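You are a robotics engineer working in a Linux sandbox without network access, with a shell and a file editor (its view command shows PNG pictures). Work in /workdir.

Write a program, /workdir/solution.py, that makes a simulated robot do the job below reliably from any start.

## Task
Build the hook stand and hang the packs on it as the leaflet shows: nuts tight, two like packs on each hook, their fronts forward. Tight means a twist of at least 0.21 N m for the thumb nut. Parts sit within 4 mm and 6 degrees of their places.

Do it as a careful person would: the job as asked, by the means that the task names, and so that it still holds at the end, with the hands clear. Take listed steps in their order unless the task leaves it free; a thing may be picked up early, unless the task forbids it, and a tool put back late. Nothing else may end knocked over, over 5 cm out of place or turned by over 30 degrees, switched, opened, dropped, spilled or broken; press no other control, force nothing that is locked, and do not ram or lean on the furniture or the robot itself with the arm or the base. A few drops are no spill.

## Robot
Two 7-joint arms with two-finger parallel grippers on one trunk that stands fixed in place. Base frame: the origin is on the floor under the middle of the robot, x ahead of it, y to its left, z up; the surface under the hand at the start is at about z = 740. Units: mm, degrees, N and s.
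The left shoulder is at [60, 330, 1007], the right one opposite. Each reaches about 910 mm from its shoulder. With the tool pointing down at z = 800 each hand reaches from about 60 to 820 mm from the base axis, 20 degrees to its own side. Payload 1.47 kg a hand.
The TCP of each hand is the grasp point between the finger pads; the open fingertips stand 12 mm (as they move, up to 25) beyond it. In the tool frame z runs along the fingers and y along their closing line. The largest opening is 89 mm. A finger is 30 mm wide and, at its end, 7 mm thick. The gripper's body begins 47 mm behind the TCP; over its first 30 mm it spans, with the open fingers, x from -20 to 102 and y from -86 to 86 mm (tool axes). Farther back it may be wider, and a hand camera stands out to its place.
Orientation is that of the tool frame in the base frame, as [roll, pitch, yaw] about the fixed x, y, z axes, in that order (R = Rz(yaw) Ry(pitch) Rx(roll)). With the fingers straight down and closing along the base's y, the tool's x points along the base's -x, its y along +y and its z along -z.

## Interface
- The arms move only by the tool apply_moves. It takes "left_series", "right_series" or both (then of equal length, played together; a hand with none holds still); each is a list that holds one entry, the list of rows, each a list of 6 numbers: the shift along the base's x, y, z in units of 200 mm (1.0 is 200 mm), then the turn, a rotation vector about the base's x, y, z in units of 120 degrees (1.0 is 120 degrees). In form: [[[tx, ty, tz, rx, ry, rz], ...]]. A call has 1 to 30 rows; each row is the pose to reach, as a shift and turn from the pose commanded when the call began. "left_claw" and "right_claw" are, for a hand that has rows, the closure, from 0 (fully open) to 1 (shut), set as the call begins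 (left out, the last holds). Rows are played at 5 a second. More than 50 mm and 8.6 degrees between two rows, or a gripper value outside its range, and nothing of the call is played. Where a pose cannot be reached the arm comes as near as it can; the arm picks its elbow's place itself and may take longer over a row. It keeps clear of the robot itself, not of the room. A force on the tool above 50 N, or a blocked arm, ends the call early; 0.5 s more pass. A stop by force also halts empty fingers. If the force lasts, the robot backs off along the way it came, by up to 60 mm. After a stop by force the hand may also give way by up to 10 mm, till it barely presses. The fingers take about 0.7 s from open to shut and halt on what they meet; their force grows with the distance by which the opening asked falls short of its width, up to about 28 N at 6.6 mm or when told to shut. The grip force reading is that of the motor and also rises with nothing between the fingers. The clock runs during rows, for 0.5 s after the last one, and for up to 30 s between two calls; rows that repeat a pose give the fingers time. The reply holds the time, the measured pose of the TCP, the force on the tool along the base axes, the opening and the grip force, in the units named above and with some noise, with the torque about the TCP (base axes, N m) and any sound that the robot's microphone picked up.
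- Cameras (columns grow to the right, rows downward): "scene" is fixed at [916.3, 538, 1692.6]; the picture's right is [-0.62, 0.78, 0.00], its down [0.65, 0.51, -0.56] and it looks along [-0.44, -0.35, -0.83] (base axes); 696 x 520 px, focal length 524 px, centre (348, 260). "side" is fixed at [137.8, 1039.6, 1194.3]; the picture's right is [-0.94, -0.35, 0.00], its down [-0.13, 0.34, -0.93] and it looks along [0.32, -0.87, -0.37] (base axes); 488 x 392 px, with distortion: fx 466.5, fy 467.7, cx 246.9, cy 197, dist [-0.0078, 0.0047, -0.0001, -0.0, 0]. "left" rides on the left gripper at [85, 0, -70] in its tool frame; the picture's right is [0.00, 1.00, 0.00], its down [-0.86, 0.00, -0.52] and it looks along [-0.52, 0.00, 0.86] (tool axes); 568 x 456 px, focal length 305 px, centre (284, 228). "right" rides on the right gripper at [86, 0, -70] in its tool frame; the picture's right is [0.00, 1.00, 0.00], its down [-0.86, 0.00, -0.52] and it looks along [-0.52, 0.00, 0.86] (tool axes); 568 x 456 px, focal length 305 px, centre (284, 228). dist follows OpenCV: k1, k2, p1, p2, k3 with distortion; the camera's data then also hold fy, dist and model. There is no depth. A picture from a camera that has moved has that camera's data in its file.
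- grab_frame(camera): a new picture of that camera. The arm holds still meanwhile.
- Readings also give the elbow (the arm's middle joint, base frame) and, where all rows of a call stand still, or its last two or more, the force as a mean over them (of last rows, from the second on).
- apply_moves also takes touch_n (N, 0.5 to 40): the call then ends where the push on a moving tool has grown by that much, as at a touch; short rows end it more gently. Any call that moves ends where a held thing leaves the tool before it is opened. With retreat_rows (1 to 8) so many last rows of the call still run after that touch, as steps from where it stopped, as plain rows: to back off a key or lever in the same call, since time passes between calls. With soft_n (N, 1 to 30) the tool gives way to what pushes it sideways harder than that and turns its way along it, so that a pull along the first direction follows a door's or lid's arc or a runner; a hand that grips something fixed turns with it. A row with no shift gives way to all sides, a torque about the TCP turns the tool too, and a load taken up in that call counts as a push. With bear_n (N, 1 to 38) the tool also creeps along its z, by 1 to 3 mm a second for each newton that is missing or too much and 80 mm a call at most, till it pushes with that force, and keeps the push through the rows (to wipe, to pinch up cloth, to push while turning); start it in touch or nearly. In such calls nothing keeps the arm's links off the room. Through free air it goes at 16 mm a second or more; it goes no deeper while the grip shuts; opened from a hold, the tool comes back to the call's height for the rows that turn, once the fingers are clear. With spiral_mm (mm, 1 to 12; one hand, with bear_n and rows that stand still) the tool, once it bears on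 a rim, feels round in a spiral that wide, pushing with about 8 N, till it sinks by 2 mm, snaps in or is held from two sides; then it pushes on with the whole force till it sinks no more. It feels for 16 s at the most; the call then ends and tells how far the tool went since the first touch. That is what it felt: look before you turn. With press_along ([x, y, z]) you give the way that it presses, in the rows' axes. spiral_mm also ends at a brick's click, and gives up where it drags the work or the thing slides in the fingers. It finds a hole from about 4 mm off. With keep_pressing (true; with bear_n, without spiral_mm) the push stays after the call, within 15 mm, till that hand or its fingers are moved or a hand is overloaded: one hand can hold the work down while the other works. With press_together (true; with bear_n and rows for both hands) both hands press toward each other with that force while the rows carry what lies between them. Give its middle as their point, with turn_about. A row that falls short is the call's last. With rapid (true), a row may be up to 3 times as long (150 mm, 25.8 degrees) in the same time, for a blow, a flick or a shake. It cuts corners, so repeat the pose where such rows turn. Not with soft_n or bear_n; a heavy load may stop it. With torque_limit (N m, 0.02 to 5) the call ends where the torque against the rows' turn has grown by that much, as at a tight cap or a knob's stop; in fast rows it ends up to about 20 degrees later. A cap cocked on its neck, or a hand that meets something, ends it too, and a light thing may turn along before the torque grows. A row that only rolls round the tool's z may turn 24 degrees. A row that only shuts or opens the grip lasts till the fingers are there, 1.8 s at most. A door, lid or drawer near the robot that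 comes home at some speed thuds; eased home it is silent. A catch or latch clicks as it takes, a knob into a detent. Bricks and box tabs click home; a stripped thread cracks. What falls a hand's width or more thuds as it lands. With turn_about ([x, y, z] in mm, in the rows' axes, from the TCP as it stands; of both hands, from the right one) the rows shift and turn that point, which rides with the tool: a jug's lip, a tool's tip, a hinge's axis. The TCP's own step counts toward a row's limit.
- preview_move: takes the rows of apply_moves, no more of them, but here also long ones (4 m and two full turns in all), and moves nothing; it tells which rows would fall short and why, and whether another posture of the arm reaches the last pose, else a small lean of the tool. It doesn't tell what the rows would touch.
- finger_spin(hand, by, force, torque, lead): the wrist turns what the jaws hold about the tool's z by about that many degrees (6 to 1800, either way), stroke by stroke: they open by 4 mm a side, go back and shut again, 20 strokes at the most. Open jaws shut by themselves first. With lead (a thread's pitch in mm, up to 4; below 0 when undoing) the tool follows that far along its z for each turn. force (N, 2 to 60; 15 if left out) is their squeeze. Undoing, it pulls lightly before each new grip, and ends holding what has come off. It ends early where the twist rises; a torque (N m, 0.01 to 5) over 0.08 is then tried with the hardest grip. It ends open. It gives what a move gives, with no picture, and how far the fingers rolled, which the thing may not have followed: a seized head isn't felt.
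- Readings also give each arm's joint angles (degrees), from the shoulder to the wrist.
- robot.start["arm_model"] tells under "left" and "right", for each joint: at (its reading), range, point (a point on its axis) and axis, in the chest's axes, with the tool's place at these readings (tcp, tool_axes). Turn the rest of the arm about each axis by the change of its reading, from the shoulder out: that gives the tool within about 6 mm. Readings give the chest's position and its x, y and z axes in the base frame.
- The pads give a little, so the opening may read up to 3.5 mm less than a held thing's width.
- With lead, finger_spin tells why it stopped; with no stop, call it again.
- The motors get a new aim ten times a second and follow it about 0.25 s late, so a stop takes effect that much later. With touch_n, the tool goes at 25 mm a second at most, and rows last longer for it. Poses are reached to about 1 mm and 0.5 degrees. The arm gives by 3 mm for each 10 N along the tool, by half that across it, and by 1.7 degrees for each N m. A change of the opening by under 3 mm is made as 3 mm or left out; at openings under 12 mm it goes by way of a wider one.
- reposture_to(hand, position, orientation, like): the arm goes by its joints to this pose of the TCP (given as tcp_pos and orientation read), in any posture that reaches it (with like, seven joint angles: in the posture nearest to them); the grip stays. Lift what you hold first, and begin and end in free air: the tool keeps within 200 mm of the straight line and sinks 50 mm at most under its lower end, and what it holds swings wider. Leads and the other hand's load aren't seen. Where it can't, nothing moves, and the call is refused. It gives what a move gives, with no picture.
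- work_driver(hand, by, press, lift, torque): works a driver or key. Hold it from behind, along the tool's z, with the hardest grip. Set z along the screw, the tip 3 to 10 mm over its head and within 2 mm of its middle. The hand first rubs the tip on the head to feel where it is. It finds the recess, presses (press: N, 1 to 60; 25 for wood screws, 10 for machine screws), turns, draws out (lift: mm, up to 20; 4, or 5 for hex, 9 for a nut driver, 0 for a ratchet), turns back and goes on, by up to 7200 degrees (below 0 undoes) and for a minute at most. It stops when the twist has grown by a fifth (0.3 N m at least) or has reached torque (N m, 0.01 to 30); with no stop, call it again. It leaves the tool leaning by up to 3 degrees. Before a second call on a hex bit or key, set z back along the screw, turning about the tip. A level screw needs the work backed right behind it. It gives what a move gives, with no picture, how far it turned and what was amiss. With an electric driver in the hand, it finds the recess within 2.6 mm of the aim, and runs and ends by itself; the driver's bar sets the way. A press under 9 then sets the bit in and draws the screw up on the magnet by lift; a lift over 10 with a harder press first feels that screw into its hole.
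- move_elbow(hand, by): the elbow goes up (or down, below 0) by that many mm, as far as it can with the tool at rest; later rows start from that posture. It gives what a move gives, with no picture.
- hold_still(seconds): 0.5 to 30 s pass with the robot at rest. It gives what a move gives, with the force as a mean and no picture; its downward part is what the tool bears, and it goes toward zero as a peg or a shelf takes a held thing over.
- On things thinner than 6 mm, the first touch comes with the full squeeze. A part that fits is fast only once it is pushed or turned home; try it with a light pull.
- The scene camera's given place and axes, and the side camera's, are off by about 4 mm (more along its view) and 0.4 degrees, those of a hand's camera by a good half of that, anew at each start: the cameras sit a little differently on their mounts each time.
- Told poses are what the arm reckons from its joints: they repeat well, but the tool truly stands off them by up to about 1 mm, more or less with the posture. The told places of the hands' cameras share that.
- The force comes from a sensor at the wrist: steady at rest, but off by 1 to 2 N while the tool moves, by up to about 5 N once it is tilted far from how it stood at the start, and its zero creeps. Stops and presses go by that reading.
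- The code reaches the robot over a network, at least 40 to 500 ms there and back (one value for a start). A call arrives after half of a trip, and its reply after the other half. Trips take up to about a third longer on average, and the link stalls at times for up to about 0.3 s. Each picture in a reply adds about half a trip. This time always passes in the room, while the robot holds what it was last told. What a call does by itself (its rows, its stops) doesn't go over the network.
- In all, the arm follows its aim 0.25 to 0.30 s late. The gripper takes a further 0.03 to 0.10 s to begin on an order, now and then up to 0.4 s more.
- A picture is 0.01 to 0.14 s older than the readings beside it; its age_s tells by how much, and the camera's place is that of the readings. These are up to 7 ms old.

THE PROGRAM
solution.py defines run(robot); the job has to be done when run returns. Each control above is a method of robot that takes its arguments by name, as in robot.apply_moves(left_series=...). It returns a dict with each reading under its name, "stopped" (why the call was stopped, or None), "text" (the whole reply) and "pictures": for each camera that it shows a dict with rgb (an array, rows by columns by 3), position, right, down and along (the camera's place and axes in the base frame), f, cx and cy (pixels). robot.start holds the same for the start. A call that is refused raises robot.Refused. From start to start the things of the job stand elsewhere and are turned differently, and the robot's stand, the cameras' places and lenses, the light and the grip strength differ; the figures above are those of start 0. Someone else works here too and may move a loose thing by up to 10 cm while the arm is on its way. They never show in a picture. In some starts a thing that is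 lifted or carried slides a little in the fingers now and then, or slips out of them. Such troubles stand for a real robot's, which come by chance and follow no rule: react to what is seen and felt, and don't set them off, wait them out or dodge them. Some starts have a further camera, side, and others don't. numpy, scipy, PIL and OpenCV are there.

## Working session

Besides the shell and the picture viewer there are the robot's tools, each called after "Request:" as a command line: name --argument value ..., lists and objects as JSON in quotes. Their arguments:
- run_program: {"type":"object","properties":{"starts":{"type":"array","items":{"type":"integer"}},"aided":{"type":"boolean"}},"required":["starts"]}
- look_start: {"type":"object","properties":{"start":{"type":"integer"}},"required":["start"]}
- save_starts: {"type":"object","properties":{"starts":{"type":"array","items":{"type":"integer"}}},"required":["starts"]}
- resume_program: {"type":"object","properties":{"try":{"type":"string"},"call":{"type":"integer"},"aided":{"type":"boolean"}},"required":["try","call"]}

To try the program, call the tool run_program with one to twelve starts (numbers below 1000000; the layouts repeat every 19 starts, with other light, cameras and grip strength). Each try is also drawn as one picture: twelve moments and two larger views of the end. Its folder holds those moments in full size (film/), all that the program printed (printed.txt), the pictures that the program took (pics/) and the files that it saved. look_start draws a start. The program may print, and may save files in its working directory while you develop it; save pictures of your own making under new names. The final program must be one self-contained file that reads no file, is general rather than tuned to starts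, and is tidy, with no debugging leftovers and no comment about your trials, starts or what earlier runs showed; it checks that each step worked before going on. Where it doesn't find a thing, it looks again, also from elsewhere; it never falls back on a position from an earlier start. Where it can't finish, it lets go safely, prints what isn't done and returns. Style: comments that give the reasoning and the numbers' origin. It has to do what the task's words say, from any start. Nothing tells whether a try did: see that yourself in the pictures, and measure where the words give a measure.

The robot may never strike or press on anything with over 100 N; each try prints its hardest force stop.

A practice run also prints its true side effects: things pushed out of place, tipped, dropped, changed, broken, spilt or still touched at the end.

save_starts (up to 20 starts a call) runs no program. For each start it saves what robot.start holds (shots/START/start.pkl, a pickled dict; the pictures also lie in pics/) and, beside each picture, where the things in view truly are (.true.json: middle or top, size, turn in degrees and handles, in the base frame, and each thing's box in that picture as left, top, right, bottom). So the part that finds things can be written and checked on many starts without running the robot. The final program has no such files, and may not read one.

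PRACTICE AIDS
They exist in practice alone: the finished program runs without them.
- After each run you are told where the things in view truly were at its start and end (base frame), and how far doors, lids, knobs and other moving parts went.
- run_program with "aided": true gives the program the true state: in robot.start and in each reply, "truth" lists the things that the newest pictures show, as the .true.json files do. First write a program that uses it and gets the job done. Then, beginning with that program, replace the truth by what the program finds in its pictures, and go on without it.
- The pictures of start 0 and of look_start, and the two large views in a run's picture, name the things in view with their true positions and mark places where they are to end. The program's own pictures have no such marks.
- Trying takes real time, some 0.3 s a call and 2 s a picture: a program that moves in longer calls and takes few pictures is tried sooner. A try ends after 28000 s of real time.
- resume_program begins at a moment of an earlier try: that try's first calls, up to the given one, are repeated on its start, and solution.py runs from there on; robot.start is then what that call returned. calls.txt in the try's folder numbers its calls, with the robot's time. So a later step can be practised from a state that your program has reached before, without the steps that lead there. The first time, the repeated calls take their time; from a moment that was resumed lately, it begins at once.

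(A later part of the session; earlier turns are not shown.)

```bash
cd /workdir && cat src/g_*.py
```

```text
# ---------------------------------------------------------------- getting about, and keeping track of the things

STOCK = {('board', 'wood'): 1, ('base', 'green'): 1, ('bar', 'green'): 1, ('easel', 'green'): 1,
         **{('pack', colour): 2 for colour in COLOURS}, ('hook', 'dark'): 4, ('nut', 'dark'): 2, ('post', 'grey'): 2}
# x, y and spin of the left hand, high over its half of the table; the right one mirrors them.
# The camera looks along the spin, so each place is seen from several sides.
SURVEY = ((330, 170, 0), (560, 170, 10), (650, 350, 80), (400, 370, 90), (670, 370, 180),
          (450, 420, 180), (400, 470, 270), (680, 370, 270), (620, 100, 270), (400, 100, 270))
SURVEY_Z = 1050                  # the easel's top is at 1015
CLOSE, WIDE = (190, 240, 300), (300, 360)
FOUND = 0.22                     # a true match has a quality over 0.3, a false one under 0.2
SEEN = 0.35                      # the share of a shape's edges is over 0.5 where it is, and under 0.3 where not
SEATED = (3, 3, 2, 2, 2, 4)      # how a part may sit off its slot
SETTLED = (1, 1, 1, 0.1, 0.1, 0.4)


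def close_shape(thing):
    return NEAR_HOOK if thing.shape is HOOK else thing.shape


class Scout:
    """Moves one arm at a time, while the other is parked, and keeps the world true to the pictures."""

    def __init__(self, robot):
        self.arms = [Arm(robot, 'left'), Arm(robot, 'right')]
        self.world, self.active, self.lost, self.base = World(), None, [], None

    def wake(self):
        """Brings both arms from any posture into the one that the routes are planned for."""
        for arm in self.arms:
            arm.move(shifted(arm.aim, (min(0, 500 - arm.aim[0, 3]), 0, max(0, 1080 - arm.aim[2, 3]))), pace=45)
        waiting = [arm for arm in self.arms if not arm.reposture(arm.parking)]
        if not all(arm.reposture(arm.parking) for arm in waiting):
            raise Trouble('an arm cannot leave its first posture')

    def park(self):
        if self.active:
            self.go(self.active, self.active.parking, OPEN)
            self.active = None

    def go(self, arm, goal, opening=None):
        if arm is not self.active:
            self.park()
            self.active = arm
        if opening is not None and abs(opening - arm.opening) < 1.5:
            opening = None
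        at_once = opening is not None and self.world.hand_room(opening, [arm.aim]) > 6
        for attempt in range(3):
            rows = self.world.route(arm, goal, max(opening, arm.opening) if at_once else arm.opening)
            if rows and arm.follow(rows, opening if at_once else None):
                break
            if rows and arm.stopped:
                raise Trouble(f'the {arm.name} arm met something on its way')
            if attempt == 2 or arm.joints.solve(goal, 4) is None:
                raise Trouble(f'the {arm.name} arm finds no way')
            if attempt == 1 or not rows:
                self.unwind(arm)
        if opening is not None and not at_once:
            arm.grip(opening)

    def unwind(self, arm):
        """Rises into free air and takes the usual posture again."""
        u = arm.joints.polar(arm.aim, arm.q)
        if arm.aim[2, 3] < 1000:
            arm.move(backed(arm.aim, 40), shifted(backed(arm.aim, 40), 40 * EZ), pace=5, touch_n=10)
        for z in (1000, 1140):
            u[[0, 2]] = np.clip(u[0] - 60, 350, 600), np.clip(arm.aim[2, 3], z, 1140)
            arm.move(pose(arm.joints.unpolar(u)[:3, 3], arm.aim[:3, :3]), pace=30)
        arm.reposture(arm.joints.unpolar(np.r_[420, u[1:3], np.clip(u[3], -120, 120), 0, 0]))

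    def look_at(self, arm, thing, distances=CLOSE, count=2, then=None):
        views = []
        for i in range(count):
            T = self.world.lookout(arm, thing, distances, views, then if i == count - 1 else None)
            if T is None:
                raise Trouble(f'the {arm.name} arm cannot look at the {thing}')
            self.go(arm, T, None if arm.load else OPEN)
            views.append(arm.look())
        return views

    # ---- finding

    def survey(self, offset=0):
        """Pictures of the whole table. A later survey takes them from other places."""
        views = []
        for arm in sorted(self.arms, key=lambda a: a is not self.active):
            for x, y, spin in SURVEY:
                T = pose((x - offset, arm.side * (y + offset), SURVEY_Z), tool_axes(arm.side * (spin - offset / 2)))
                if arm.joints.solve(T, 6) is not None:
                    self.go(arm, T, OPEN)
                    views.append(arm.look())
            if arm.camera.table is None:
                arm.camera.table = table_colour([v for v in views if v.camera is arm.camera])
        if self.world.table is None:
            self.world.table = table_outline(views)
        return views

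    def all(self, name):
        return [t for t in self.world.things if t.kind.name == name]

    def missing(self, name, colour):
        return STOCK[name, colour] - sum(t.colour == colour for t in self.all(name))

    def open_ground(self, point):
        return self.world.table.distance(point) < 0 and all(
            t.shape.distance(carry(inv(t.T), point)) > 0 for t in self.world.things if t.shape in (EASEL, PACK))

    def find_base(self, views):
        """The base comes first: its edges tell how the cameras sit on the hands, and only then do the pictures agree."""
        for _, base in find(['base'], 'green', views, [], self.open_ground):
            if all(self.calibrated(arm, base, views) for arm in self.arms):
                self.base = base
                self.world.things.append(base)
                return

    def take_stock(self, views, anyhow=0):
        """Seeks whatever is missing in these pictures."""
        table, things = self.world.table, self.world.things
        for name, colour in STOCK:
            if self.missing(name, colour) == 0:
                continue
            # Hooks and nuts have one colour, so each dark place is tried as both. Posts stand in holders or sockets.
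            names, seeds = ['hook', 'nut'] if colour == 'dark' else [name], []
            if name == 'post':
                seeds = [t.T @ pose((x, 0, BOARD_TOP)) for t in self.all('board') for x in (-HOLDER_X, HOLDER_X)]
                seeds += [self.base.T @ pose((x, SOCKET_Y, PLATE)) for x in (-SOCKET_X, SOCKET_X)]
            for quality, thing in find(names, colour, views, list(things), self.open_ground, anyhow, seeds):
                new = all(norm(t.middle - thing.middle) > 16 for t in things if t.kind.loose)
                if quality > FOUND and new and table.distance(thing.middle) < -8 and self.missing(thing.kind.name, colour):
                    if name == 'base':
                        self.shift_stand(thing.T)
                    things.append(self.base if name == 'base' else thing)
        self.lost = [t for t in self.lost if self.missing(t.kind.name, t.colour)]

    def lose(self, thing):
        print(f'The {thing} is not where it was.')
        self.world.things.remove(thing)
        self.lost.append(thing)
        if thing.slot and thing.kind.loose:
            thing.slot.thing = None

    def shift_stand(self, T):
        """What is built on the base has gone along with it."""
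        for part in self.world.known(self.base):
            if part.slot:
                part.T, part.seen_by = T @ inv(self.base.T) @ part.T, None
        self.base.T = T

    def search(self, thing):
        """Looks round where a lost thing was last: twice from nearby, then over the whole table."""
        arm = self.viewer(thing)
        for distances, count in ((WIDE, 3), (CLOSE[1:], 3)):
            views = self.look_at(arm, thing, distances, count)
            self.watch(views)
            self.take_stock(views, 300)
            if thing not in self.lost:
                return
        self.take_stock(self.survey(30), 300)
        self.lost = [t for t in self.lost if t is not thing]

    def other(self, arm):
        return self.arms[arm is self.arms[0]]

    def viewer(self, thing):
        """The arm at work, unless the thing is far over on the other's side."""
        arm = self.active or self.arms[0]
        return arm if arm.side * thing.middle[1] > -150 and self.world.lookout(arm, thing, WIDE, []) is not None else self.other(arm)

    def watch(self, views, *without):
        """Checks the loose things that the pictures show well. Tells whether they all are where they were."""
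        gone = []
        for thing in self.world.known(*without):
            if thing.kind.loose and not thing.slot:
                others, P = self.world.bodies(thing), carry(thing.T, thing.shape.hull[::20])
                good = [v for v in views if norm(v.origin - thing.middle) < 330 and v.sees(P, others, 15).mean() > 0.7]
                if good and fit(thing.shape, thing.T, good, SEATED, others, COARSE[2:])[1] < 0.7 * SEEN:
                    gone.append(thing)
        for thing in gone:
            self.lose(thing)
        return not gone

    # ---- measuring

    def calibrated(self, arm, base, views):
        """Fits an arm's camera, and the base, to those of the pictures that show the base. Tells whether they agree."""
        others, before = self.world.bodies(base), arm.camera.mount
        views = [v for v in views if v.camera is arm.camera and len(v.edge_points(BASE, base.T, others)) > 80]
        T, share = calibrate(arm.camera, views, base.T, others) if len(views) > 2 else (None, 0)
        if share > 0.6:
            base.T = T
        else:
            arm.camera.mount = before
        return share > 0.6

    def tune(self, arm, earlier):
        """Improves the calibration with close pictures. Earlier ones only help if the base has not been moved since."""
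        views, before = self.look_at(arm, self.base, (250, 300), 4), self.base.T
        self.locate(self.base, views)
        if not self.calibrated(arm, self.base, views + (earlier if max(apart(before, self.base.T)) < 3 else [])):
            raise Trouble(f'the {arm.name} camera could not be calibrated')
        self.base.seen_by, arm.camera.tuned = arm, True

    def refit(self, thing, views):
        views = [views[i] for i in best_views(views, thing.middle, thing.kind.radius, self.world.bodies(thing), 6)]
        if views:
            T, share = settle(thing.kind, thing.T, views, self.world.known(thing), COARSE[2:])
            thing.T = T if share > SEEN else thing.T

    def locate(self, thing, views):
        """Finds a thing that is on the table in close pictures, however it has been turned."""
        known = self.world.known(thing)
        maps = [evidence(v, thing.colour, known) for v in views]
        for anyhow in (0, 300) if thing.kind.loose else (0,):
            T, quality = match(thing.kind, thing.colour, thing.middle[:2], views, maps, known, anyhow, [thing.T])
            if quality > 1.8 * FOUND:
                break
        if quality < FOUND:
            self.lose(thing)
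            raise Trouble(f'the {thing} has to be sought')
        if thing is self.base and max(apart(T, thing.T)) > 2:
            self.shift_stand(T)
        thing.T = T

    def examine(self, arm, thing, then=None):
        """Measures a thing from close by with the arm that is to work on it."""
        large = thing.shape in (BASE, BAR)
        views = self.look_at(arm, thing, (240, 300) if large else CLOSE, then=then)
        if thing.slot and thing.kind.loose:
            self.judge(thing.slot, views)
        else:
            self.locate(thing, views)
        thing.seen_by = arm
        self.watch(views, thing)

    def remeasure(self, thing, views):
        """Corrects a part that has been measured before. Tells whether nothing speaks against its being there."""
        shape, others = close_shape(thing), self.world.bodies(thing)
        if sum(len(v.edge_points(shape, thing.T, others)) for v in views) < 30:
            return True
        T, share = fit(shape, thing.T, views, SETTLED if thing.slot else (2, 2, 0.3, 0.3, 0.3, 2), others, COARSE[2:])
        there = share > SEEN and thing.kind.differ(T, thing.T)[0] < 3.5
        thing.T = T if there else thing.T
        return there

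    def judge(self, slot, views, strict=True):
        """Measures the part in a slot, and decides whether it sits as it should."""
        thing = slot.thing
        for mate in slot.mates:
            self.remeasure(mate.thing, views)
        want, others = slot.poses()[-1], self.world.bodies(thing)
        T, share = fit(close_shape(thing), thing.T, views, SEATED, others, COARSE[2:])
        if share < 1.6 * SEEN:
            # It may be anywhere on its way in, and turned.
            seeds = [P @ pose(R=turn(EZ, a)) for P in line(slot.poses()[::-1], 5) + [want] for a in (0, -12, 12, -28, 28)]
            best = max((fit(close_shape(thing), S, views, SEATED, others) for S in seeds), key=lambda f: f[1])
            T, share = best if best[1] > share + 0.1 else (T, share)
        if share < SEEN:
            self.lose(thing)
            raise Trouble(f'the {slot.name} is not to be seen in its place')
        if thing.shape is PACK and marks_seen(thing.kind, T, thing.colour, views, others) < -0.4:
            T = T @ pose(R=turn(EZ, 180))
        thing.T = T = min((T @ S for S in thing.kind.alike), key=lambda S: apart(S, want)[1])
        off, twist = norm(carry(T, thing.kind.middle) - carry(want, thing.kind.middle)), apart(T, want)[1]
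        # The task allows 4 mm and 6 degrees; a new part must leave some of that for the measuring.
        thing.placed = (off < 3 and twist < 4.5) if strict and slot.misfits < 2 else (off < 4 and twist < 6)
        print(f'The {slot.name} sits {off:.1f} mm and {twist:.1f} degrees off its place.')
```

```bash
cd /workdir && cat src/h_*.py; cat dev/wrap.py dev/build.sh
```

```text
# ---------------------------------------------------------------- the job

TIGHT = 0.3                      # N m; the task asks for 0.21, and the wrist's reading is not exact
SQUEEZE = 8.0                    # asking for 6.6 mm less than a thing's width gives the full grip
PATIENCE = 12                    # setbacks at one slot before giving up


class Builder(Scout):
    def __init__(self, robot):
        super().__init__(robot)
        self.slots, self.failures, self.tight = [], [], set()

    # ---- choosing

    def planner(self, thing, mates=()):
        """Changing arms takes time, and so does measuring again what the other arm has seen."""
        costs = {arm: 5.0 * (arm is not self.active) + 3.0 * (thing.seen_by is not arm)
                 + 2.0 * any(m.thing.seen_by is not arm for m in mates) for arm in self.arms}
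        return Planner(self.world, thing, costs, self.failures)

    def parts_for(self, slot):
        return [slot.thing] if slot.thing else [t for t in self.all(slot.kind.name) if t.colour == slot.colour and not t.slot]

    def choose(self, slot):
        """The next leg toward filling a slot."""
        things = self.parts_for(slot)
        # What lies on the base goes first, while it can still be reached.
        first = [t for t in things if gap(t.shape, t.T, BASE, self.base.T, 5) < 5]
        for group in (first, [t for t in things if t not in first]):
            planners = [self.planner(t, slot.mates) for t in sorted(group, key=lambda t: t.seen_by is None)]
            legs = [leg for leg in (p.leg(p.thing.T, slot) for p in planners) if leg]
            leg = min(legs, key=lambda leg: leg.cost) if legs else next(filter(None, (p.first_leg(slot) for p in planners)), None)
            if leg:
                return leg
        # Something loose may be in the way, of the slot or of the part.
        for thing in things:
            places = [slot.poses()[-1][:3, 3], thing.middle]
            near = [(t.shape.distance(carry(inv(t.T), places)).min(), t) for t in self.world.known(thing) if t.kind.loose and not t.slot]
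            for blocker in [t for distance, t in sorted(near, key=lambda n: n[0]) if distance < 130]:
                self.world.things.remove(blocker)
                helps = self.planner(thing).first_leg(slot)
                self.world.things.append(blocker)
                leg = helps and self.planner(blocker).aside(places)
                if leg:
                    return leg
        for thing in things:
            thing.seen_by = None
        raise Trouble(f'no grip brings a part to the place of the {slot.name}')

    # ---- handling

    def pick(self, leg):
        arm, thing, width = leg.arm, leg.thing, leg.grip.width
        self.go(arm, backed(thing.T @ leg.before @ leg.grip.G, leg.hover), leg.wide)
        # Things may have been moved while the arm was on its way.
        view = arm.look()
        if not (self.remeasure(thing, [view]) and self.watch([view], thing)):
            thing.seen_by = None
            raise Trouble(f'the {thing} or a neighbour has moved')
        thing.T, thing.seen_by = thing.T @ leg.before, None
        tool = thing.T @ leg.grip.G
        arm.move(backed(tool, 40), tool, pace=5, touch_n=5)
        if apart(arm.T, tool)[0] < 2.5:
            arm.grip(width - SQUEEZE)
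        if not -4.5 < arm.opening - width < 2.5:
            arm.grip(leg.wide)
            arm.move(backed(arm.aim, leg.hover), pace=10)
            raise Trouble(f'the fingers did not get hold of the {thing}')
        arm.load = Load(thing, inv(thing.T) @ arm.T, width)
        if thing.slot:
            thing.slot.misfits += 1
            thing.slot.thing = thing.slot = None

    def check_grip(self, arm, view):
        """Measures how the load lies in the fingers. It may have slid between the pads, or swung round them."""
        load, axes = arm.load, view.tool[:3, :3]
        shape, T, pads = close_shape(load.thing), view.tool @ inv(load.G), carry(view.tool, (0, 0, 15))
        best = fit(shape, T, [view], IN_FINGERS, axes=axes)
        seeds = [shifted(turned(T, turn(axes[:, 1], a), pads), axes @ (x, 0, z))
                 for x, z, a in itertools.product((0, -3.5, 3.5), (0, -3, 3, 7), (0, -6, 6, -14, 14))]
        other = max((fit(shape, S, [view], IN_FINGERS, reaches=COARSE[2:], axes=axes) for S in seeds), key=lambda f: f[1])
        T, share = other if other[1] > best[1] + 0.06 else best
        if share < SEEN:
            raise Trouble(f'the {load.thing} is not seen in the fingers as it was taken')
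        load.G, load.thing.T = inv(T) @ view.tool, T

    def insert(self, leg, way, attempt):
        """Feels along the way in. Tells whether the part got to its end; if not, the hand is back at the start."""
        arm, threading = leg.arm, leg.goal.mates and leg.thing.shape is PACK
        # A pack must not push the light stand about. Other parts are aimed 3 mm deep, which presses them home with 5 N.
        ahead = way if threading else way[:-1] + [shifted(way[-1], -3 * EZ)]
        arm.move(*ahead, pace=3.0, touch_n=2.5 + attempt if threading else 7)
        if apart(arm.T, way[-1])[0] < leg.goal.slack:
            return True
        passed = sum(apart(T, way[-1])[0] > apart(arm.T, way[-1])[0] for T in way)
        arm.move(*way[max(passed, 1) - 1::-1], pace=4)
        return False

    def place(self, leg):
        arm, goal, thing = leg.arm, leg.goal, leg.thing

        def way():
            return [P @ leg.after @ arm.load.G for P in goal.poses()]

        for attempt in range(6):
            if apart(arm.aim, way()[0])[0] > 8 or apart(arm.aim, way()[0])[1] > 4:
                self.go(arm, way()[0])
            view = arm.look()
            self.check_grip(arm, view)
            if self.world.hand_room(leg.grip.width, line(way(), 15), [thing]) < 0.3 or arm.joints.solve(way()[-1], 2) is None:
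                raise Trouble(f'the {thing} has slid too far in the fingers')
            if not all([self.remeasure(m.thing, [view]) for m in goal.mates]):
                self.check_stand(arm, goal)
            elif apart(arm.aim, way()[0])[0] < 8:
                # If the aim was not good enough, the next tries go a little round it.
                side = 0.6 * attempt * turn(EZ, 137 * attempt) @ EX if attempt > 1 else 0 * EX
                if self.insert(leg, [shifted(T, side) for T in way()], attempt):
                    return
        raise Trouble(f'the {thing} does not go in')

    def check_stand(self, arm, slot):
        """The stand may have shifted."""
        for thing in dict.fromkeys([self.base] + [m.thing for m in slot.mates]):
            self.examine(arm, thing)

    def let_go(self, leg):
        arm, thing = leg.arm, leg.thing
        # The bent arm would spring forward as the fingers open, so the push is eased first.
        if apart(arm.aim, arm.T)[0] > 1.5:
            arm.move(between(arm.T, arm.aim, 0.25))
        arm.load, thing.T = None, leg.goal.poses()[-1]
        if leg.goal.mates:
            thing.slot, thing.placed, leg.goal.thing = leg.goal, False, thing
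        if thing.shape is NUT and leg.goal.mates:
            self.tighten(arm, leg.goal)
        else:
            arm.grip(leg.release)
        arm.move(backed(arm.aim, 15), pace=5)
        arm.move(backed(arm.aim, HOVER - 15), pace=20)

    def tighten(self, arm, slot):
        """Runs the nut down its M6 stud (1 mm a turn); one call gets about two and a half of the six turns done."""
        self.tight.discard(slot)
        for _ in range(7):
            arm.call('finger_spin', by=1800, lead=1.0, torque=TIGHT)
            if 'torque asked for' in arm.stopped:
                self.tight.add(slot)
                return
            if arm.T[2, 3] < slot.poses()[-1][2, 3] + 18:
                break

    def transfer(self, leg):
        arm, thing, start = leg.arm, leg.thing, leg.thing.T
        nudge = thing.slot is leg.goal and thing.shape is PACK and apart(start, leg.goal.poses()[-1])[1] < 60
        self.failures += [(arm, P @ S @ leg.grip.G) for P, S in ((start, leg.before), (leg.goal.poses()[-1], leg.after))]
        self.pick(leg)
        if nudge:
            # A pack that is on its hook already is only lifted off the wire and moved along it.
            way = [shifted(arm.aim, (HOLE_R - WIRE_R) * EZ)] + [P @ arm.load.G for P in leg.goal.poses()[-2:]]
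            arm.move(*way, pace=2.5, touch_n=6)
        else:
            arm.move(*[shifted(arm.aim, d) for d in leg.away], pace=8)
            self.place(leg)
        del self.failures[-2:]
        self.let_go(leg)
        self.examine(arm, thing)

    def lay_down(self, arm):
        """Puts the load on a free spot; where there is none, it is lowered till it touches."""
        thing = arm.load.thing
        leg = self.planner(thing).lay_down(arm)
        if leg:
            self.go(arm, leg.goal.poses()[0] @ leg.after @ arm.load.G)
        arm.move(shifted(arm.aim, (TABLE - 20 - lowest(thing.shape, thing.T)) * EZ), pace=3, touch_n=4)
        arm.load, thing.seen_by = None, None
        arm.grip(arm.opening + 14)
        arm.move(backed(arm.aim, HOVER), pace=10)

    # ---- the whole

    def prepare(self):
        self.wake()
        for offset in (0, 30, 60):
            views = self.survey(offset)
            if not self.base:
                self.find_base(views)
            if self.base:
                self.take_stock(views, 300 if offset else 0)
                if self.all('easel') and (offset or not any(self.missing(*item) for item in STOCK)):
                    break
        else:
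            raise Trouble('the base or the leaflet is not to be found')
        for arm in (self.active, self.other(self.active)):
            self.persist(lambda: arm.camera.tuned or self.tune(arm, views))
        for thing in self.world.known(self.base):
            self.refit(thing, views)
        self.slots = leaflet_steps(self.base)

    def advance(self, slot):
        """One step toward filling a slot: a measurement, or a move of one thing."""
        things = self.parts_for(slot)
        if not things:
            self.take_stock(self.survey(15 * (slot.troubles % 5)), 300)
            raise Trouble(f'there was no part for the {slot.name}')
        # What seems to lie oddly, or has given trouble, gets a close look before any plan is made.
        for thing in things:
            if thing.seen_by is None and (slot.troubles or thing.slot or tilt_of(thing.T) > 20):
                return self.examine(self.viewer(thing), thing)
        leg = self.choose(slot)
        for thing in [m.thing for m in leg.goal.mates] + [leg.thing]:
            if thing.seen_by is not leg.arm:
                then = backed(thing.T @ leg.before @ leg.grip.G, leg.hover) if thing is leg.thing else None
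                return self.examine(leg.arm, thing, then)
        self.transfer(leg)

    def tidy_up(self):
        """After a setback: empties the hand, and finds what is lost."""
        for arm in self.arms:
            if arm.load:
                self.lay_down(arm)
        while self.lost:
            self.search(self.lost[0])

    def attempt(self, step):
        """Runs a step. Tells whether it went without trouble."""
        try:
            self.tidy_up()
            step()
            return True
        except Dropped as trouble:
            print(f'Setback: {trouble}.')
            self.lose(trouble.thing)
        except Trouble as trouble:
            print(f'Setback: {trouble}.')
        return False

    def persist(self, step):
        if not any(self.attempt(step) for _ in range(4)):
            raise Trouble('a step fails again and again')

    def review(self):
        """Looks at the whole stand once more; a later part may have disturbed an earlier one."""
        arm = self.active
        views = self.look_at(arm, self.all('bar')[0], (260, 320), 4)
        for slot in self.slots:
            if slot.thing:
                T, share = fit(close_shape(slot.thing), slot.thing.T, views, SEATED, self.world.bodies(slot.thing), COARSE[2:])
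                off, twist = slot.kind.differ(T, slot.thing.T)
                print(f'review {slot.name} {share:.2f} {off:.1f} {twist:.1f}')
                if share < SEEN or off > 2.5 or (twist > 3 and slot.kind.shape is PACK):
                    self.judge(slot, self.look_at(arm, slot.thing), strict=False)

    def open_slots(self):
        return [s for s in self.slots if not (s.thing and s.thing.placed)]

    def build(self):
        for _ in range(3):
            while self.open_slots():
                slot = self.open_slots()[0]
                slot.steps += 1
                slot.troubles += not self.attempt(lambda: self.advance(slot))
                if slot.troubles > PATIENCE or slot.steps > 6 * PATIENCE:
                    raise Trouble(f'the {slot.name} cannot be put in place')
            if self.attempt(self.review) and not self.open_slots():
                return


def run(robot):
    builder = Builder(robot)
    try:
        builder.prepare()
        builder.build()
    except Trouble as trouble:
        print(f'Stopped: {trouble}.')
    builder.lost = []
    for _ in range(3):
        if builder.attempt(builder.park):
            break
    undone = [s.name for s in builder.open_slots()] if builder.slots else ['everything']
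    print('Not done: ' + ', '.join(undone) + '.' if undone else 'The stand is built and all packs hang on it.')


# ==== development wrapper
import builtins, pickle, time, traceback
class Rec:
    def __init__(s, robot):
        s.robot, s.Refused, s.start = robot, robot.Refused, robot.start
        s.log, s.t, s.pics, s.truth = [], 0, 0, robot.start.get('truth')
    def __getattr__(s, name):
        def f(**k):
            try: r = getattr(s.robot, name)(**k)
            except s.Refused as e:
                s.log.append((name, k, 'refused ' + str(e))); print('   refused', name, str(e)[:200]); raise
            q = {a: b for a, b in r.items() if a != 'pictures'}
            q['pictures'] = {c: {a: b for a, b in p.items() if a != 'rgb'} for c, p in (r.get('pictures') or {}).items()}
            s.pics += len(q['pictures']); s.t = r.get('t', s.t); s.truth = r.get('truth', s.truth)
            s.log.append((name, k, q))
            if r.get('stopped') and name != 'grab_frame': print('   stop:', name, r['stopped'][:90])
            return r
        return f
def save(rec):
    pickle.dump(dict(start={a: b for a, b in rec.start.items() if a != 'pictures'}, log=rec.log), open('rec.pkl', 'wb'))
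_run = run
PATIENCE = 5
def run(robot):
    global print
    rec = Rec(robot)
    out = open('log.txt', 'w')
    def print(*a):
        builtins.print(f'[{rec.t:.0f}s c{len(rec.log)} p{rec.pics}]', *a, flush=True, file=out)
        if str(a[0]).startswith(('Stopped', 'The stand is', 'CRASH', 'end cpu')): builtins.print(*a)
    tr, cg, ex = Builder.transfer, Builder.check_grip, Scout.examine
    def transfer(self, leg):
        a, b = leg.thing.T @ leg.before @ leg.grip.G, leg.goal.poses()[-1] @ leg.after @ leg.grip.G
        print(f"{leg.arm.name} {leg.thing} {leg.thing.T[:3,3].round()} -> {getattr(leg.goal,'name','spot')} cost {leg.cost:.1f} tilts {angle(a[:3,2],-EZ):.0f} {angle(b[:3,2],-EZ):.0f} G {leg.grip.G[:3,3].round()} cpu {time.process_time():.0f}")
        tr(self, leg)
    def check_grip(self, arm, view):
        G = arm.load.G; cg(self, arm, view); D = inv(G) @ arm.load.G
        if max(apart(G, arm.load.G)) > 1.5: print('   in hand', D[:3, 3].round(1), rotvec(D[:3, :3]).round(1))
    def examine(self, arm, thing, then=None):
        T = thing.T; ex(self, arm, thing, then); d = thing.kind.differ(T, thing.T)
        if d[0] > 3 or (d[1] > 5 and thing.shape is not NUT): print(f'   examine {thing}: moved {d[0]:.1f} mm {d[1]:.0f} deg, up {thing.T[2,:3].round(2)}')
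    Builder.transfer, Builder.check_grip, Scout.examine = transfer, check_grip, examine
    try: _run(rec)
    except Exception: print('CRASH', traceback.format_exc())
    finally: save(rec)
    print(f'end cpu {time.process_time():.0f}')
#!/bin/bash
# build.sh [extra files]: library + extras -> solution.py
cd /workdir; cat src/[a-z]_*.py > dev/lib.py; cat dev/lib.py "$@" > solution.py
```

```bash
cd /workdir && ls runs/ | tail -20; cat dev/x5.py dev/xcommon.py; ls runs/014_start2*/ runs/014_start2*/pics | head -60
```

```text
009_start3
009_start4
009_start6
010_start0
011_start0
012_start14
012_start16
012_start3
012_start8
013_start0
013_start1
013_start12
013_start14
013_start5
013_start6
013_start8
013_start9
014_start16
014_start2
014_start5


def run(robot):
    B = Builder(robot); B.wake(); arm = B.arms[0]
    th = robot.start['truth']; th = th['things'] if isinstance(th, dict) else th
    c = np.mean([t['centre'] for t in th if 'post' in t['name']], 0); Bd = flat_pose(c[0], c[1], 740, -90)
    B.world.things.append(Thing(KINDS['board'], 'wood', Bd))
    out = open('log.txt', 'w')
    for t in th:
        if 'saddle' not in t['name'] or t['tilt'] > 20: continue
        T = flat_pose(t['centre'][0], t['centre'][1], t['foot_top_z'][0], t['yaw']) @ pose((0, 36, 0))
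        w = carry(inv(Bd) @ T, np.linspace(WIRE[0], WIRE[2], 70))
        inside = BOARD.solids[1].distance(w) < 2.5
        if not inside.any(): continue
        print('inside from', np.flatnonzero(inside)[[0, -1]] + 11, 'heading', yaw_of(inv(Bd) @ T), file=out)
        tools = [T @ pose((0, 0, 38), turn(EZ, a) @ DOWN) for a in (0, 180)]
        tool = min((X for X in tools if arm.joints.solve(X) is not None), key=lambda X: abs(arm.joints.solve(X)[6]))
        B.go(arm, backed(tool, 150), 39); arm.move(backed(tool, 30)); arm.move(tool, pace=5, touch_n=5); arm.grip(14)
        arm.move(shifted(arm.aim, 1.5 * EZ)); A = arm.aim
        for d in range(3, 75, 3):
            rows = [np.r_[(shifted(A, d * T[:3, 1])[:3, 3] - arm.aim[:3, 3]) / 200, 0, 0, 0].tolist()]
            r = robot.apply_moves(left_series=[rows * 2]); arm.read(r); arm.aim = shifted(A, d * T[:3, 1])
            F = np.array(r['left_wrist_force']) @ T[:3, :3]
            print(d, F.round(1), ((arm.T[:3, 3] - A[:3, 3]) @ T[:3, :3]).round(1), arm.opening, arm.stopped[:60], file=out)
            if norm(F) > 35 or arm.stopped: arm.aim = arm.T; break
        arm.look(); arm.grip(39); arm.move(backed(arm.aim, 150))

import pickle
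def fmt(T): return f"{T[:3,3].round(2)} yaw {yaw_of(T):.2f} rv {split(T[:3,:3]@DOWN)[0][:2].round(2)}"
LOG=[]
def setup(robot):
    L,R=Arm(robot,'left'),Arm(robot,'right')
    L.camera.mount=MOUNT@pose([-0.96,1.88,-8.48],from_rotvec([-0.27,-0.06,-0.1]))
    R.camera.mount=MOUNT@pose([0.57,1.84,-4.74],from_rotvec([-0.01,0.15,-0.09]))
    return L,R
def travel(A,T,z=1010):
    q=A.joints.solve(T,0)
    up=shifted(A.aim,EZ*max(0,z-A.aim[2,3])); hi=shifted(T,EZ*max(0,z-T[2,3]))
    A.move(up); ok=A.move(*A.sweep(hi,q),T,pace=48)
    if not ok: print('travel short',A.stopped,apart(A.T,T),A.q)
def lookpose(p,d,spin,back=0):
    R=turn(EZ,spin)@turn(EY,back)@DOWN; C=pose(R=R)@MOUNT
    return pose(np.array(p)-C[:3,2]*d-C[:3,3],R)
def snap(A,tag):
    v=A.look(); LOG.append((tag,A.name,v.rgb,v.tool,v.opening)); return v
def looks(A,p,d,spins,tag,z=0):
    vs=[]
    for k,s in enumerate(spins):
        travel(A,lookpose(p,d,s),z if k==0 else 0); vs.append(snap(A,tag))
    return vs
def say(A,t): print(t,'|',A.stopped,A.T[:3,3].round(2),'F',A.force,'op',A.opening,'|',[l for l in A.text.split('\n') if not l.startswith(('left_','right_','chest','t:','left joints','right joints'))])
def inhand(A,shape,G,tag):
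    v=snap(A,tag); T,s=fit(shape,v.tool@inv(G),[v],IN_FINGERS,axes=v.tool[:3,:3]); G2=inv(T)@v.tool; D=inv(G2)@G
    print(' inhand',tag,round(s,2),D[:3,3].round(2),rotvec(D[:3,:3]).round(2)); return G2
runs/014_start2/:
calls.txt
film
film.png
log.txt
pics
printed.txt
solution.py

runs/014_start2/pics:
000_left.json
000_left.png
000_right.json
000_right.png
000_scene.json
000_scene.png
000_side.json
000_side.png
027_left.json
027_left.png
```

```bash
cd /workdir && cat dev/harvest.py dev/t_grip.py dev/replay.py dev/data.py dev/vw.py dev/calls.py dev/lg.sh
```

```text
"""replays tries with their own code and keeps the cases of each perception step, for offline tests -> dev/cases/NAME.pkl"""
import sys; sys.path.insert(0,'/workdir/dev')
from replay import *
os.makedirs('/workdir/dev/cases',exist_ok=True)
def harvest(name):
    m=module(name); m.print=lambda *a:None; m.PATIENCE=5; R=Replay(name); B=m.Builder(R); cases=[]
    look=m.Arm.look
    def keep(self): v=look(self); v.index=R.p-1; return v
    m.Arm.look=keep
    def world(): return [(t.kind.name,t.colour,t.T.copy(),t.slot and t.slot.name,t.placed) for t in B.world.things]
    def note(what,**k): cases.append(dict(what=what,call=R.i,world=world(),mounts={a.name:a.camera.mount.copy() for a in B.arms},**k)); return cases[-1]
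    def idx(t): return B.world.things.index(t) if t in B.world.things else None
    cg,ju,lo,ch,re,ts,tr=B.check_grip,B.judge,B.locate,B.choose,B.remeasure,B.take_stock,B.transfer
    def check_grip(arm,view):
        c=note('grip',view=view.index,G=arm.load.G.copy(),thing=idx(arm.load.thing),arm=arm.name); cg(arm,view); c['G1']=arm.load.G.copy()
    def judge(slot,views,**k):
        t=slot.thing; c=note('judge',views=[v.index for v in views],thing=idx(t),slot=slot.name); ju(slot,views,**k); c['T']=t.T.copy(); c['want']=slot.poses()[-1]
    def locate(t,views): c=note('locate',views=[v.index for v in views],thing=idx(t)); lo(t,views); c['T']=t.T.copy()
    def remeasure(t,views): c=note('remeasure',views=[v.index for v in views],thing=idx(t)); c['ok']=re(t,views); c['T']=t.T.copy(); return c['ok']
    def take_stock(views,*a): note('stock',views=[v.index for v in views]); ts(views,*a)
    fails=[]
    def choose(slot):
        c=note('choose',slot=slot.name)
        if fails.count(slot.name)>=2: raise Halt
        try: return ch(slot)
        except m.Trouble: c['failed']=True; fails.append(slot.name); raise
    def transfer(leg): note('leg',thing=idx(leg.thing),G=leg.grip.G,width=leg.grip.width,before=leg.before,after=leg.after,goal=leg.goal.poses(),arm=leg.arm.name); tr(leg)
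    B.check_grip,B.judge,B.locate,B.choose,B.remeasure,B.take_stock,B.transfer=check_grip,judge,locate,choose,remeasure,take_stock,transfer
    try: B.prepare(); B.build()
    except (Halt,m.Trouble): pass
    pickle.dump(dict(cases=cases,tables={a.name:a.camera.table for a in B.arms},table=B.world.table.V[:4,:2]),open(f'/workdir/dev/cases/{name}.pkl','wb')); print(name,len(cases),R.i,len(R.log),flush=True)
class Cases:
    def __init__(s,name,L):
        s.name,s.L=name,L; d=pickle.load(open(f'/workdir/dev/cases/{name}.pkl','rb')); s.cases,s.tables,s.table=d['cases'],d['tables'],d['table']
        s.R=R=Replay(name); s.meta=[]; last=R.start
        for i,(n,a,r) in enumerate(R.log):
            if isinstance(r,str): continue
            if 'left_tcp_pos' in r: last=r
            for c,pic in r['pictures'].items(): s.meta.append((c,pic,last,r.get('truth'),i+1))
    def of(s,what): return [c for c in s.cases if c['what']==what]
    def builder(s,c):
        L=s.L
        class S: start=s.R.start
        B=L.Builder(S); B.world.table=L.Solid(s.table,-1e4,1e4)
        for a in B.arms: a.camera.mount,a.camera.table=c['mounts'][a.name],s.tables[a.name]; a.aim=a.T=a.parking; a.q=a.joints.solve(a.T)
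        B.world.things=[L.Thing(L.KINDS[n],col,T) for n,col,T,*_ in c['world']]; B.active=B.arms[0]
        if B.all('base'):
            B.base=B.all('base')[0]; B.slots=L.leaflet_steps(B.base)
            for t,(*_,sl,pl) in zip(B.world.things,c['world']):
                for x in B.slots:
                    if x.name==sl: x.thing,t.slot,t.placed=t,x,pl
        return B
    def view(s,B,i):
        c,pic,last,truth,call=s.meta[i]; arm=B.arms[c=='right']
        v=s.L.View(arm.camera,dict(pic,rgb=cv2.imread(s.R.files[i])[...,::-1].copy()),np.array(last[c+'_tcp_pos']),last[c+'_opening']); v.truth,v.index,v.call=truth,i,call; return v
NAMES={'base':'base','post':'post','bar':'crossbar','hook':'saddle','pack':'pack'}
def truth_of(truth,kind,p):
    ts=[t for t in truth or [] if NAMES.get(kind,'none') in t['name']]
    return min(ts,key=lambda t:np.linalg.norm(np.array(t['centre'])-p),default=None)
if __name__=='__main__':
    for n in sys.argv[1:]: harvest(n)
import sys; sys.path.insert(0,'/workdir/dev')
from harvest import *
import lib as L
from lib import *
np.set_printoptions(suppress=True,linewidth=200)
for name in sys.argv[1:]:
    C=Cases(name,L)
    for c in C.of('grip'):
        B=C.builder(c); t=B.world.things[c['thing']]; v=C.view(B,c['view'])
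        if t.shape is NUT: continue
        T0=v.tool@inv(c['G']); tr=truth_of(v.truth,t.kind.name,carry(T0,t.shape.middle))
        if tr is None or norm(tr['centre']-carry(T0,t.shape.middle))>25: print(name[4:],c['view'],t,'no truth'); continue
        def e(G): return ((carry(v.tool@inv(G),t.shape.middle)-tr['centre'])@v.tool[:3,:3]).round(1)
        print(name[4:],c['view'],t.kind.name,'prior',e(c['G']),'fit',e(c['G1']) if 'G1' in c else None,'tilt',tr['tilt'],round(tilt_of(v.tool@inv(c.get('G1',c['G']))),1))
"""replay a recorded try offline: B,R=replay('012_start3',call) stops before that call and returns the Builder; own=True uses the try's own code"""
import os; os.environ['OMP_NUM_THREADS']=os.environ['OPENBLAS_NUM_THREADS']='1'
import sys,pickle,glob,types,json; sys.path.insert(0,'/workdir/dev')
import numpy as np, cv2
from vw import gam,tile
class Halt(BaseException): pass
class Refused(Exception): pass
class Replay:
    Refused=Refused
    def __init__(s,name,until=10**9):
        s.dir=f'/workdir/runs/{name}'; d=pickle.load(open(s.dir+'/rec.pkl','rb')); s.start,s.log=d['start'],d['log']; s.i=0; s.until=until; s.p=0; s.warned=False
        s.files=sorted((f for f in glob.glob(s.dir+'/pics/*.png') if not os.path.basename(f).startswith('000')),key=lambda f:int(os.path.basename(f).split('_')[0]))
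    def __getattr__(s,name):
        def f(**k):
            if s.i>=min(s.until,len(s.log)): raise Halt
            n,a,r=s.log[s.i]; s.i+=1
            if n!=name: print('diverged at',s.i,n,name); raise Halt
            if isinstance(r,str): raise Refused(r)
            r=dict(r); r['pictures']={c:dict(p) for c,p in r['pictures'].items()}
            for c,p in r['pictures'].items(): p['rgb']=cv2.imread(s.files[s.p])[...,::-1].copy(); s.p+=1
            return r
        return f
def module(name):
    src=open(f'/workdir/runs/{name}/solution.py').read().split('# ==== development wrapper')[0]
    m=types.ModuleType('old'); exec(compile(src,f'/workdir/runs/{name}/solution.py','exec'),m.__dict__); return m
def replay(name,until,m=None):
    m=m or module(name); R=Replay(name,until); B=m.Builder(R); B.views=[]
    look=m.Arm.look
    def keep(self): v=look(self); B.views.append(v); return v
    m.Arm.look=keep
    try: B.prepare(); B.build()
    except Halt: pass
    except m.Trouble as t: print('Trouble',t)
    m.Arm.look=look
    return B,m
def views(name,L,mounts=None):
    """all the try's pictures as Views of the library L, with the tool readings of the moment"""
    R=Replay(name); cams={n:L.Camera() for n in ('left','right')}; last=R.start; vs=[]; p=0
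    for i,(n,a,r) in enumerate(R.log):
        if isinstance(r,str): continue
        if 'left_tcp_pos' in r: last=r
        for c,pic in r['pictures'].items():
            pic=dict(pic,rgb=cv2.imread(R.files[p])[...,::-1].copy()); p+=1
            v=L.View(cams[c],pic,np.array(last[c+'_tcp_pos']),last[c+'_opening']); v.name,v.call,v.truth=c,i+1,r.get('truth'); vs.append(v)
    return vs,cams,R
import sys,pickle,glob,os
sys.path.insert(0,'/workdir/dev')
from lib import *
import lib
from vw import gam,tile
RUNS={int(f.split('start')[1].split('/')[0]):f for f in glob.glob('/workdir/runs/00[89]_start*/survey.pkl')}
def load(s,tags=('survey',)):
    d=pickle.load(open(RUNS[s],'rb')); cams={'left':Camera(),'right':Camera()}
    vs=[]
    for l in d['log']:
        v=View(cams[l['hand']],l['pic'],l['tcp'],l['opening']); v.tag=l['tag']; v.name=l['hand']; vs.append(v)
    return d,cams,vs
def truthT(t):
    h=t['size'][2]
    T=flat_pose(t['centre'][0],t['centre'][1],t['foot_top_z'][0],t['yaw'])
    return T@pose((0,36,0)) if 'saddle' in t['name'] else T
def calib(d,cams,vs):
    B=truthT([t for t in d['truth'] if 'base' in t['name']][0])
    out={}
    for n in cams:
        out[n]=calibrate(cams[n],[v for v in vs if v.name==n and v.tag!='odd' and len(v.edge_points(BASE,B))>80],B)
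    return out
def ortho(vs,z,x0=150,x1=1150,y0=-850,y1=750,step=2.):
    X,Y=np.meshgrid(np.arange(x1,x0,-step),np.arange(y1,y0,-step),indexing='ij'); P=np.stack([X,Y,np.full_like(X,z)],-1)
    st=[]
    for v in vs:
        uv=v.project(P); im=sample(v.rgb,uv).astype(np.float32)
        ok=((uv>3)&(uv<v.size-3)).all(-1)&((uv[...,1]<265)|((abs(uv[...,0]-284)<105)&(uv[...,1]<430)))
        im[~ok]=np.nan; st.append(im)
    import warnings; warnings.simplefilter('ignore')
    return np.nan_to_num(np.nanmedian(st,0)).astype(np.uint8)
def overlay(v,items,half=None,c=None,sc=2,label='',g=.6):
    im=gam(v.rgb,g); H,W=im.shape[:2]
    if half is None: M=np.array([[sc,0,(sc-1)/2],[0,sc,(sc-1)/2]],float); size=(int(W*sc),int(H*sc))
    else:
        u=v.project(np.asarray(c,float)); M=np.array([[sc,0,-sc*(u[0]-half)],[0,sc,-sc*(u[1]-half)]],float); size=(int(2*half*sc),)*2
    im=cv2.warpAffine(im,M,size,flags=cv2.INTER_CUBIC)
    for shape,T in items:
        i=v.edge_points(shape,T)
        for p in v.project(carry(T,shape.P[i]))@M[:,:2].T+M[:,2]:
            cv2.circle(im,(int(round(p[0]*16)),int(round(p[1]*16))),10,(255,0,0),-1,cv2.LINE_AA,4)
    cv2.putText(im,label,(4,16),0,.5,(255,255,0),1)
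    return im
def dims(make,x0,T,vs,free=None,reaches=(8,6,4,3,2,2)):
    x=np.array(x0,float)
    for reach in reaches:
        S=make(x); rows=[];off=[];W=[]
        alt=[make(x+1e-3*e) for e in np.eye(len(x))]
        for v in vs:
            i=v.edge_points(S,T)
            if len(i)<4: continue
            P,rate,o,w=v.edge_terms(S,T,(),reach)
            rows.append(np.array([((a.P[i]-S.P[i])@T[:3,:3].T*rate).sum(1)/1e-3 if len(a.P)==len(S.P) else 0*o for a in alt]).T); off.append(o); W.append(w)
        x+=robust_step(np.vstack(rows),np.concatenate(off),np.concatenate(W),reach/4,np.full(len(x),.3),np.zeros(len(x)))
    return x

COL={'hair tie':'pink','hair clip':'yellow','shower':'blue','hair net':'purple'}
def ready(s,mounts=True):
    d,c,vs=load(s)
    if mounts:
        for n,m in pickle.load(open(f'/workdir/dev/mount{s}.pkl','rb')).items(): c[n].mount=m
    for n in c: c[n].table=table_colour([v for v in vs if v.name==n and v.tag=='survey'])
    return d,c,vs
import cv2,numpy as np,pickle
def gam(im,g=0.6): return (255*(im/255.)**g).astype(np.uint8)
def proj(pic,P):
    d=np.asarray(P,float)-pic['position']; z=d@pic['along']
    return np.stack([pic['cx']+pic['f']*(d@pic['right'])/z,pic['cy']+pic['f']*(d@pic['down'])/z],-1)
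def tile(ims,cols,out='/tmp/a.png'):
    h=max(i.shape[0] for i in ims); w=max(i.shape[1] for i in ims)
    ims=[cv2.copyMakeBorder(i,0,h-i.shape[0],0,w-i.shape[1],0) for i in ims]
    while len(ims)%cols: ims.append(ims[0]*0)
    cv2.imwrite(out,np.vstack([np.hstack(ims[i:i+cols]) for i in range(0,len(ims),cols)])[:,:,::-1])
def crop(pic,c,half,sc,label='',g=0.55,rot=True):
    u,v=c
    M=np.array([[sc,0,-sc*(u-half)],[0,sc,-sc*(v-half)]],float)
    im=cv2.warpAffine(gam(pic['rgb'],g),M,(int(2*half*sc),int(2*half*sc)),flags=cv2.INTER_CUBIC)
    if rot: im=im[::-1,::-1].copy()
    cv2.putText(im,label,(4,16),0,.5,(255,255,0),1)
    return im
"""calls.py try from to: the recorded calls"""
import sys; sys.path.insert(0,'/workdir/dev')
from replay import *
R=Replay(sys.argv[1]); np.set_printoptions(suppress=True,linewidth=200); p=0
for i,(n,a,r) in enumerate(R.log,1):
    if not isinstance(r,str): p+=len(r['pictures'])
    if int(sys.argv[2])<=i<=int(sys.argv[3]):
        if isinstance(r,str): print(i,n,r); continue
        if n=='grab_frame': print(i,'pic',p-1); continue
        h=a.get('hand') or ('left' if 'left_series' in a else 'right'); rows=a.get(h+'_series',[[]])[0]
        o={k:(round(89*(1-v),1) if 'claw' in k else v) for k,v in a.items() if 'series' not in k and k not in('hand','like','position','orientation')}
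        print(i,n[:6],len(rows),np.round(np.array(rows[-1][:3])*200,1) if rows else '',o,'tcp',np.round(r[h+'_tcp_pos'],1),'F',np.round(r[h+'_wrist_force'],1),'open',r[h+'_opening'],'g',r[h+'_grasp_force'],(r['stopped'] or '')[:int(sys.argv[4]) if len(sys.argv)>4 else 60],r.get('sound','') or '')
#!/bin/bash
# compact log of a try
grep -v "stop: apply_moves stopped in row .* changed by as much\|twist at the wrist\|review.* 0\.[5-9]. [01]\.. " /workdir/runs/$1/log.txt | sed 's/ cpu [0-9]*$//; s/ degrees off its place.//; s/ \+/ /g; s/\. / /g; s/Setback: /! /; s/Not done.*//' | cut -c1-170
```

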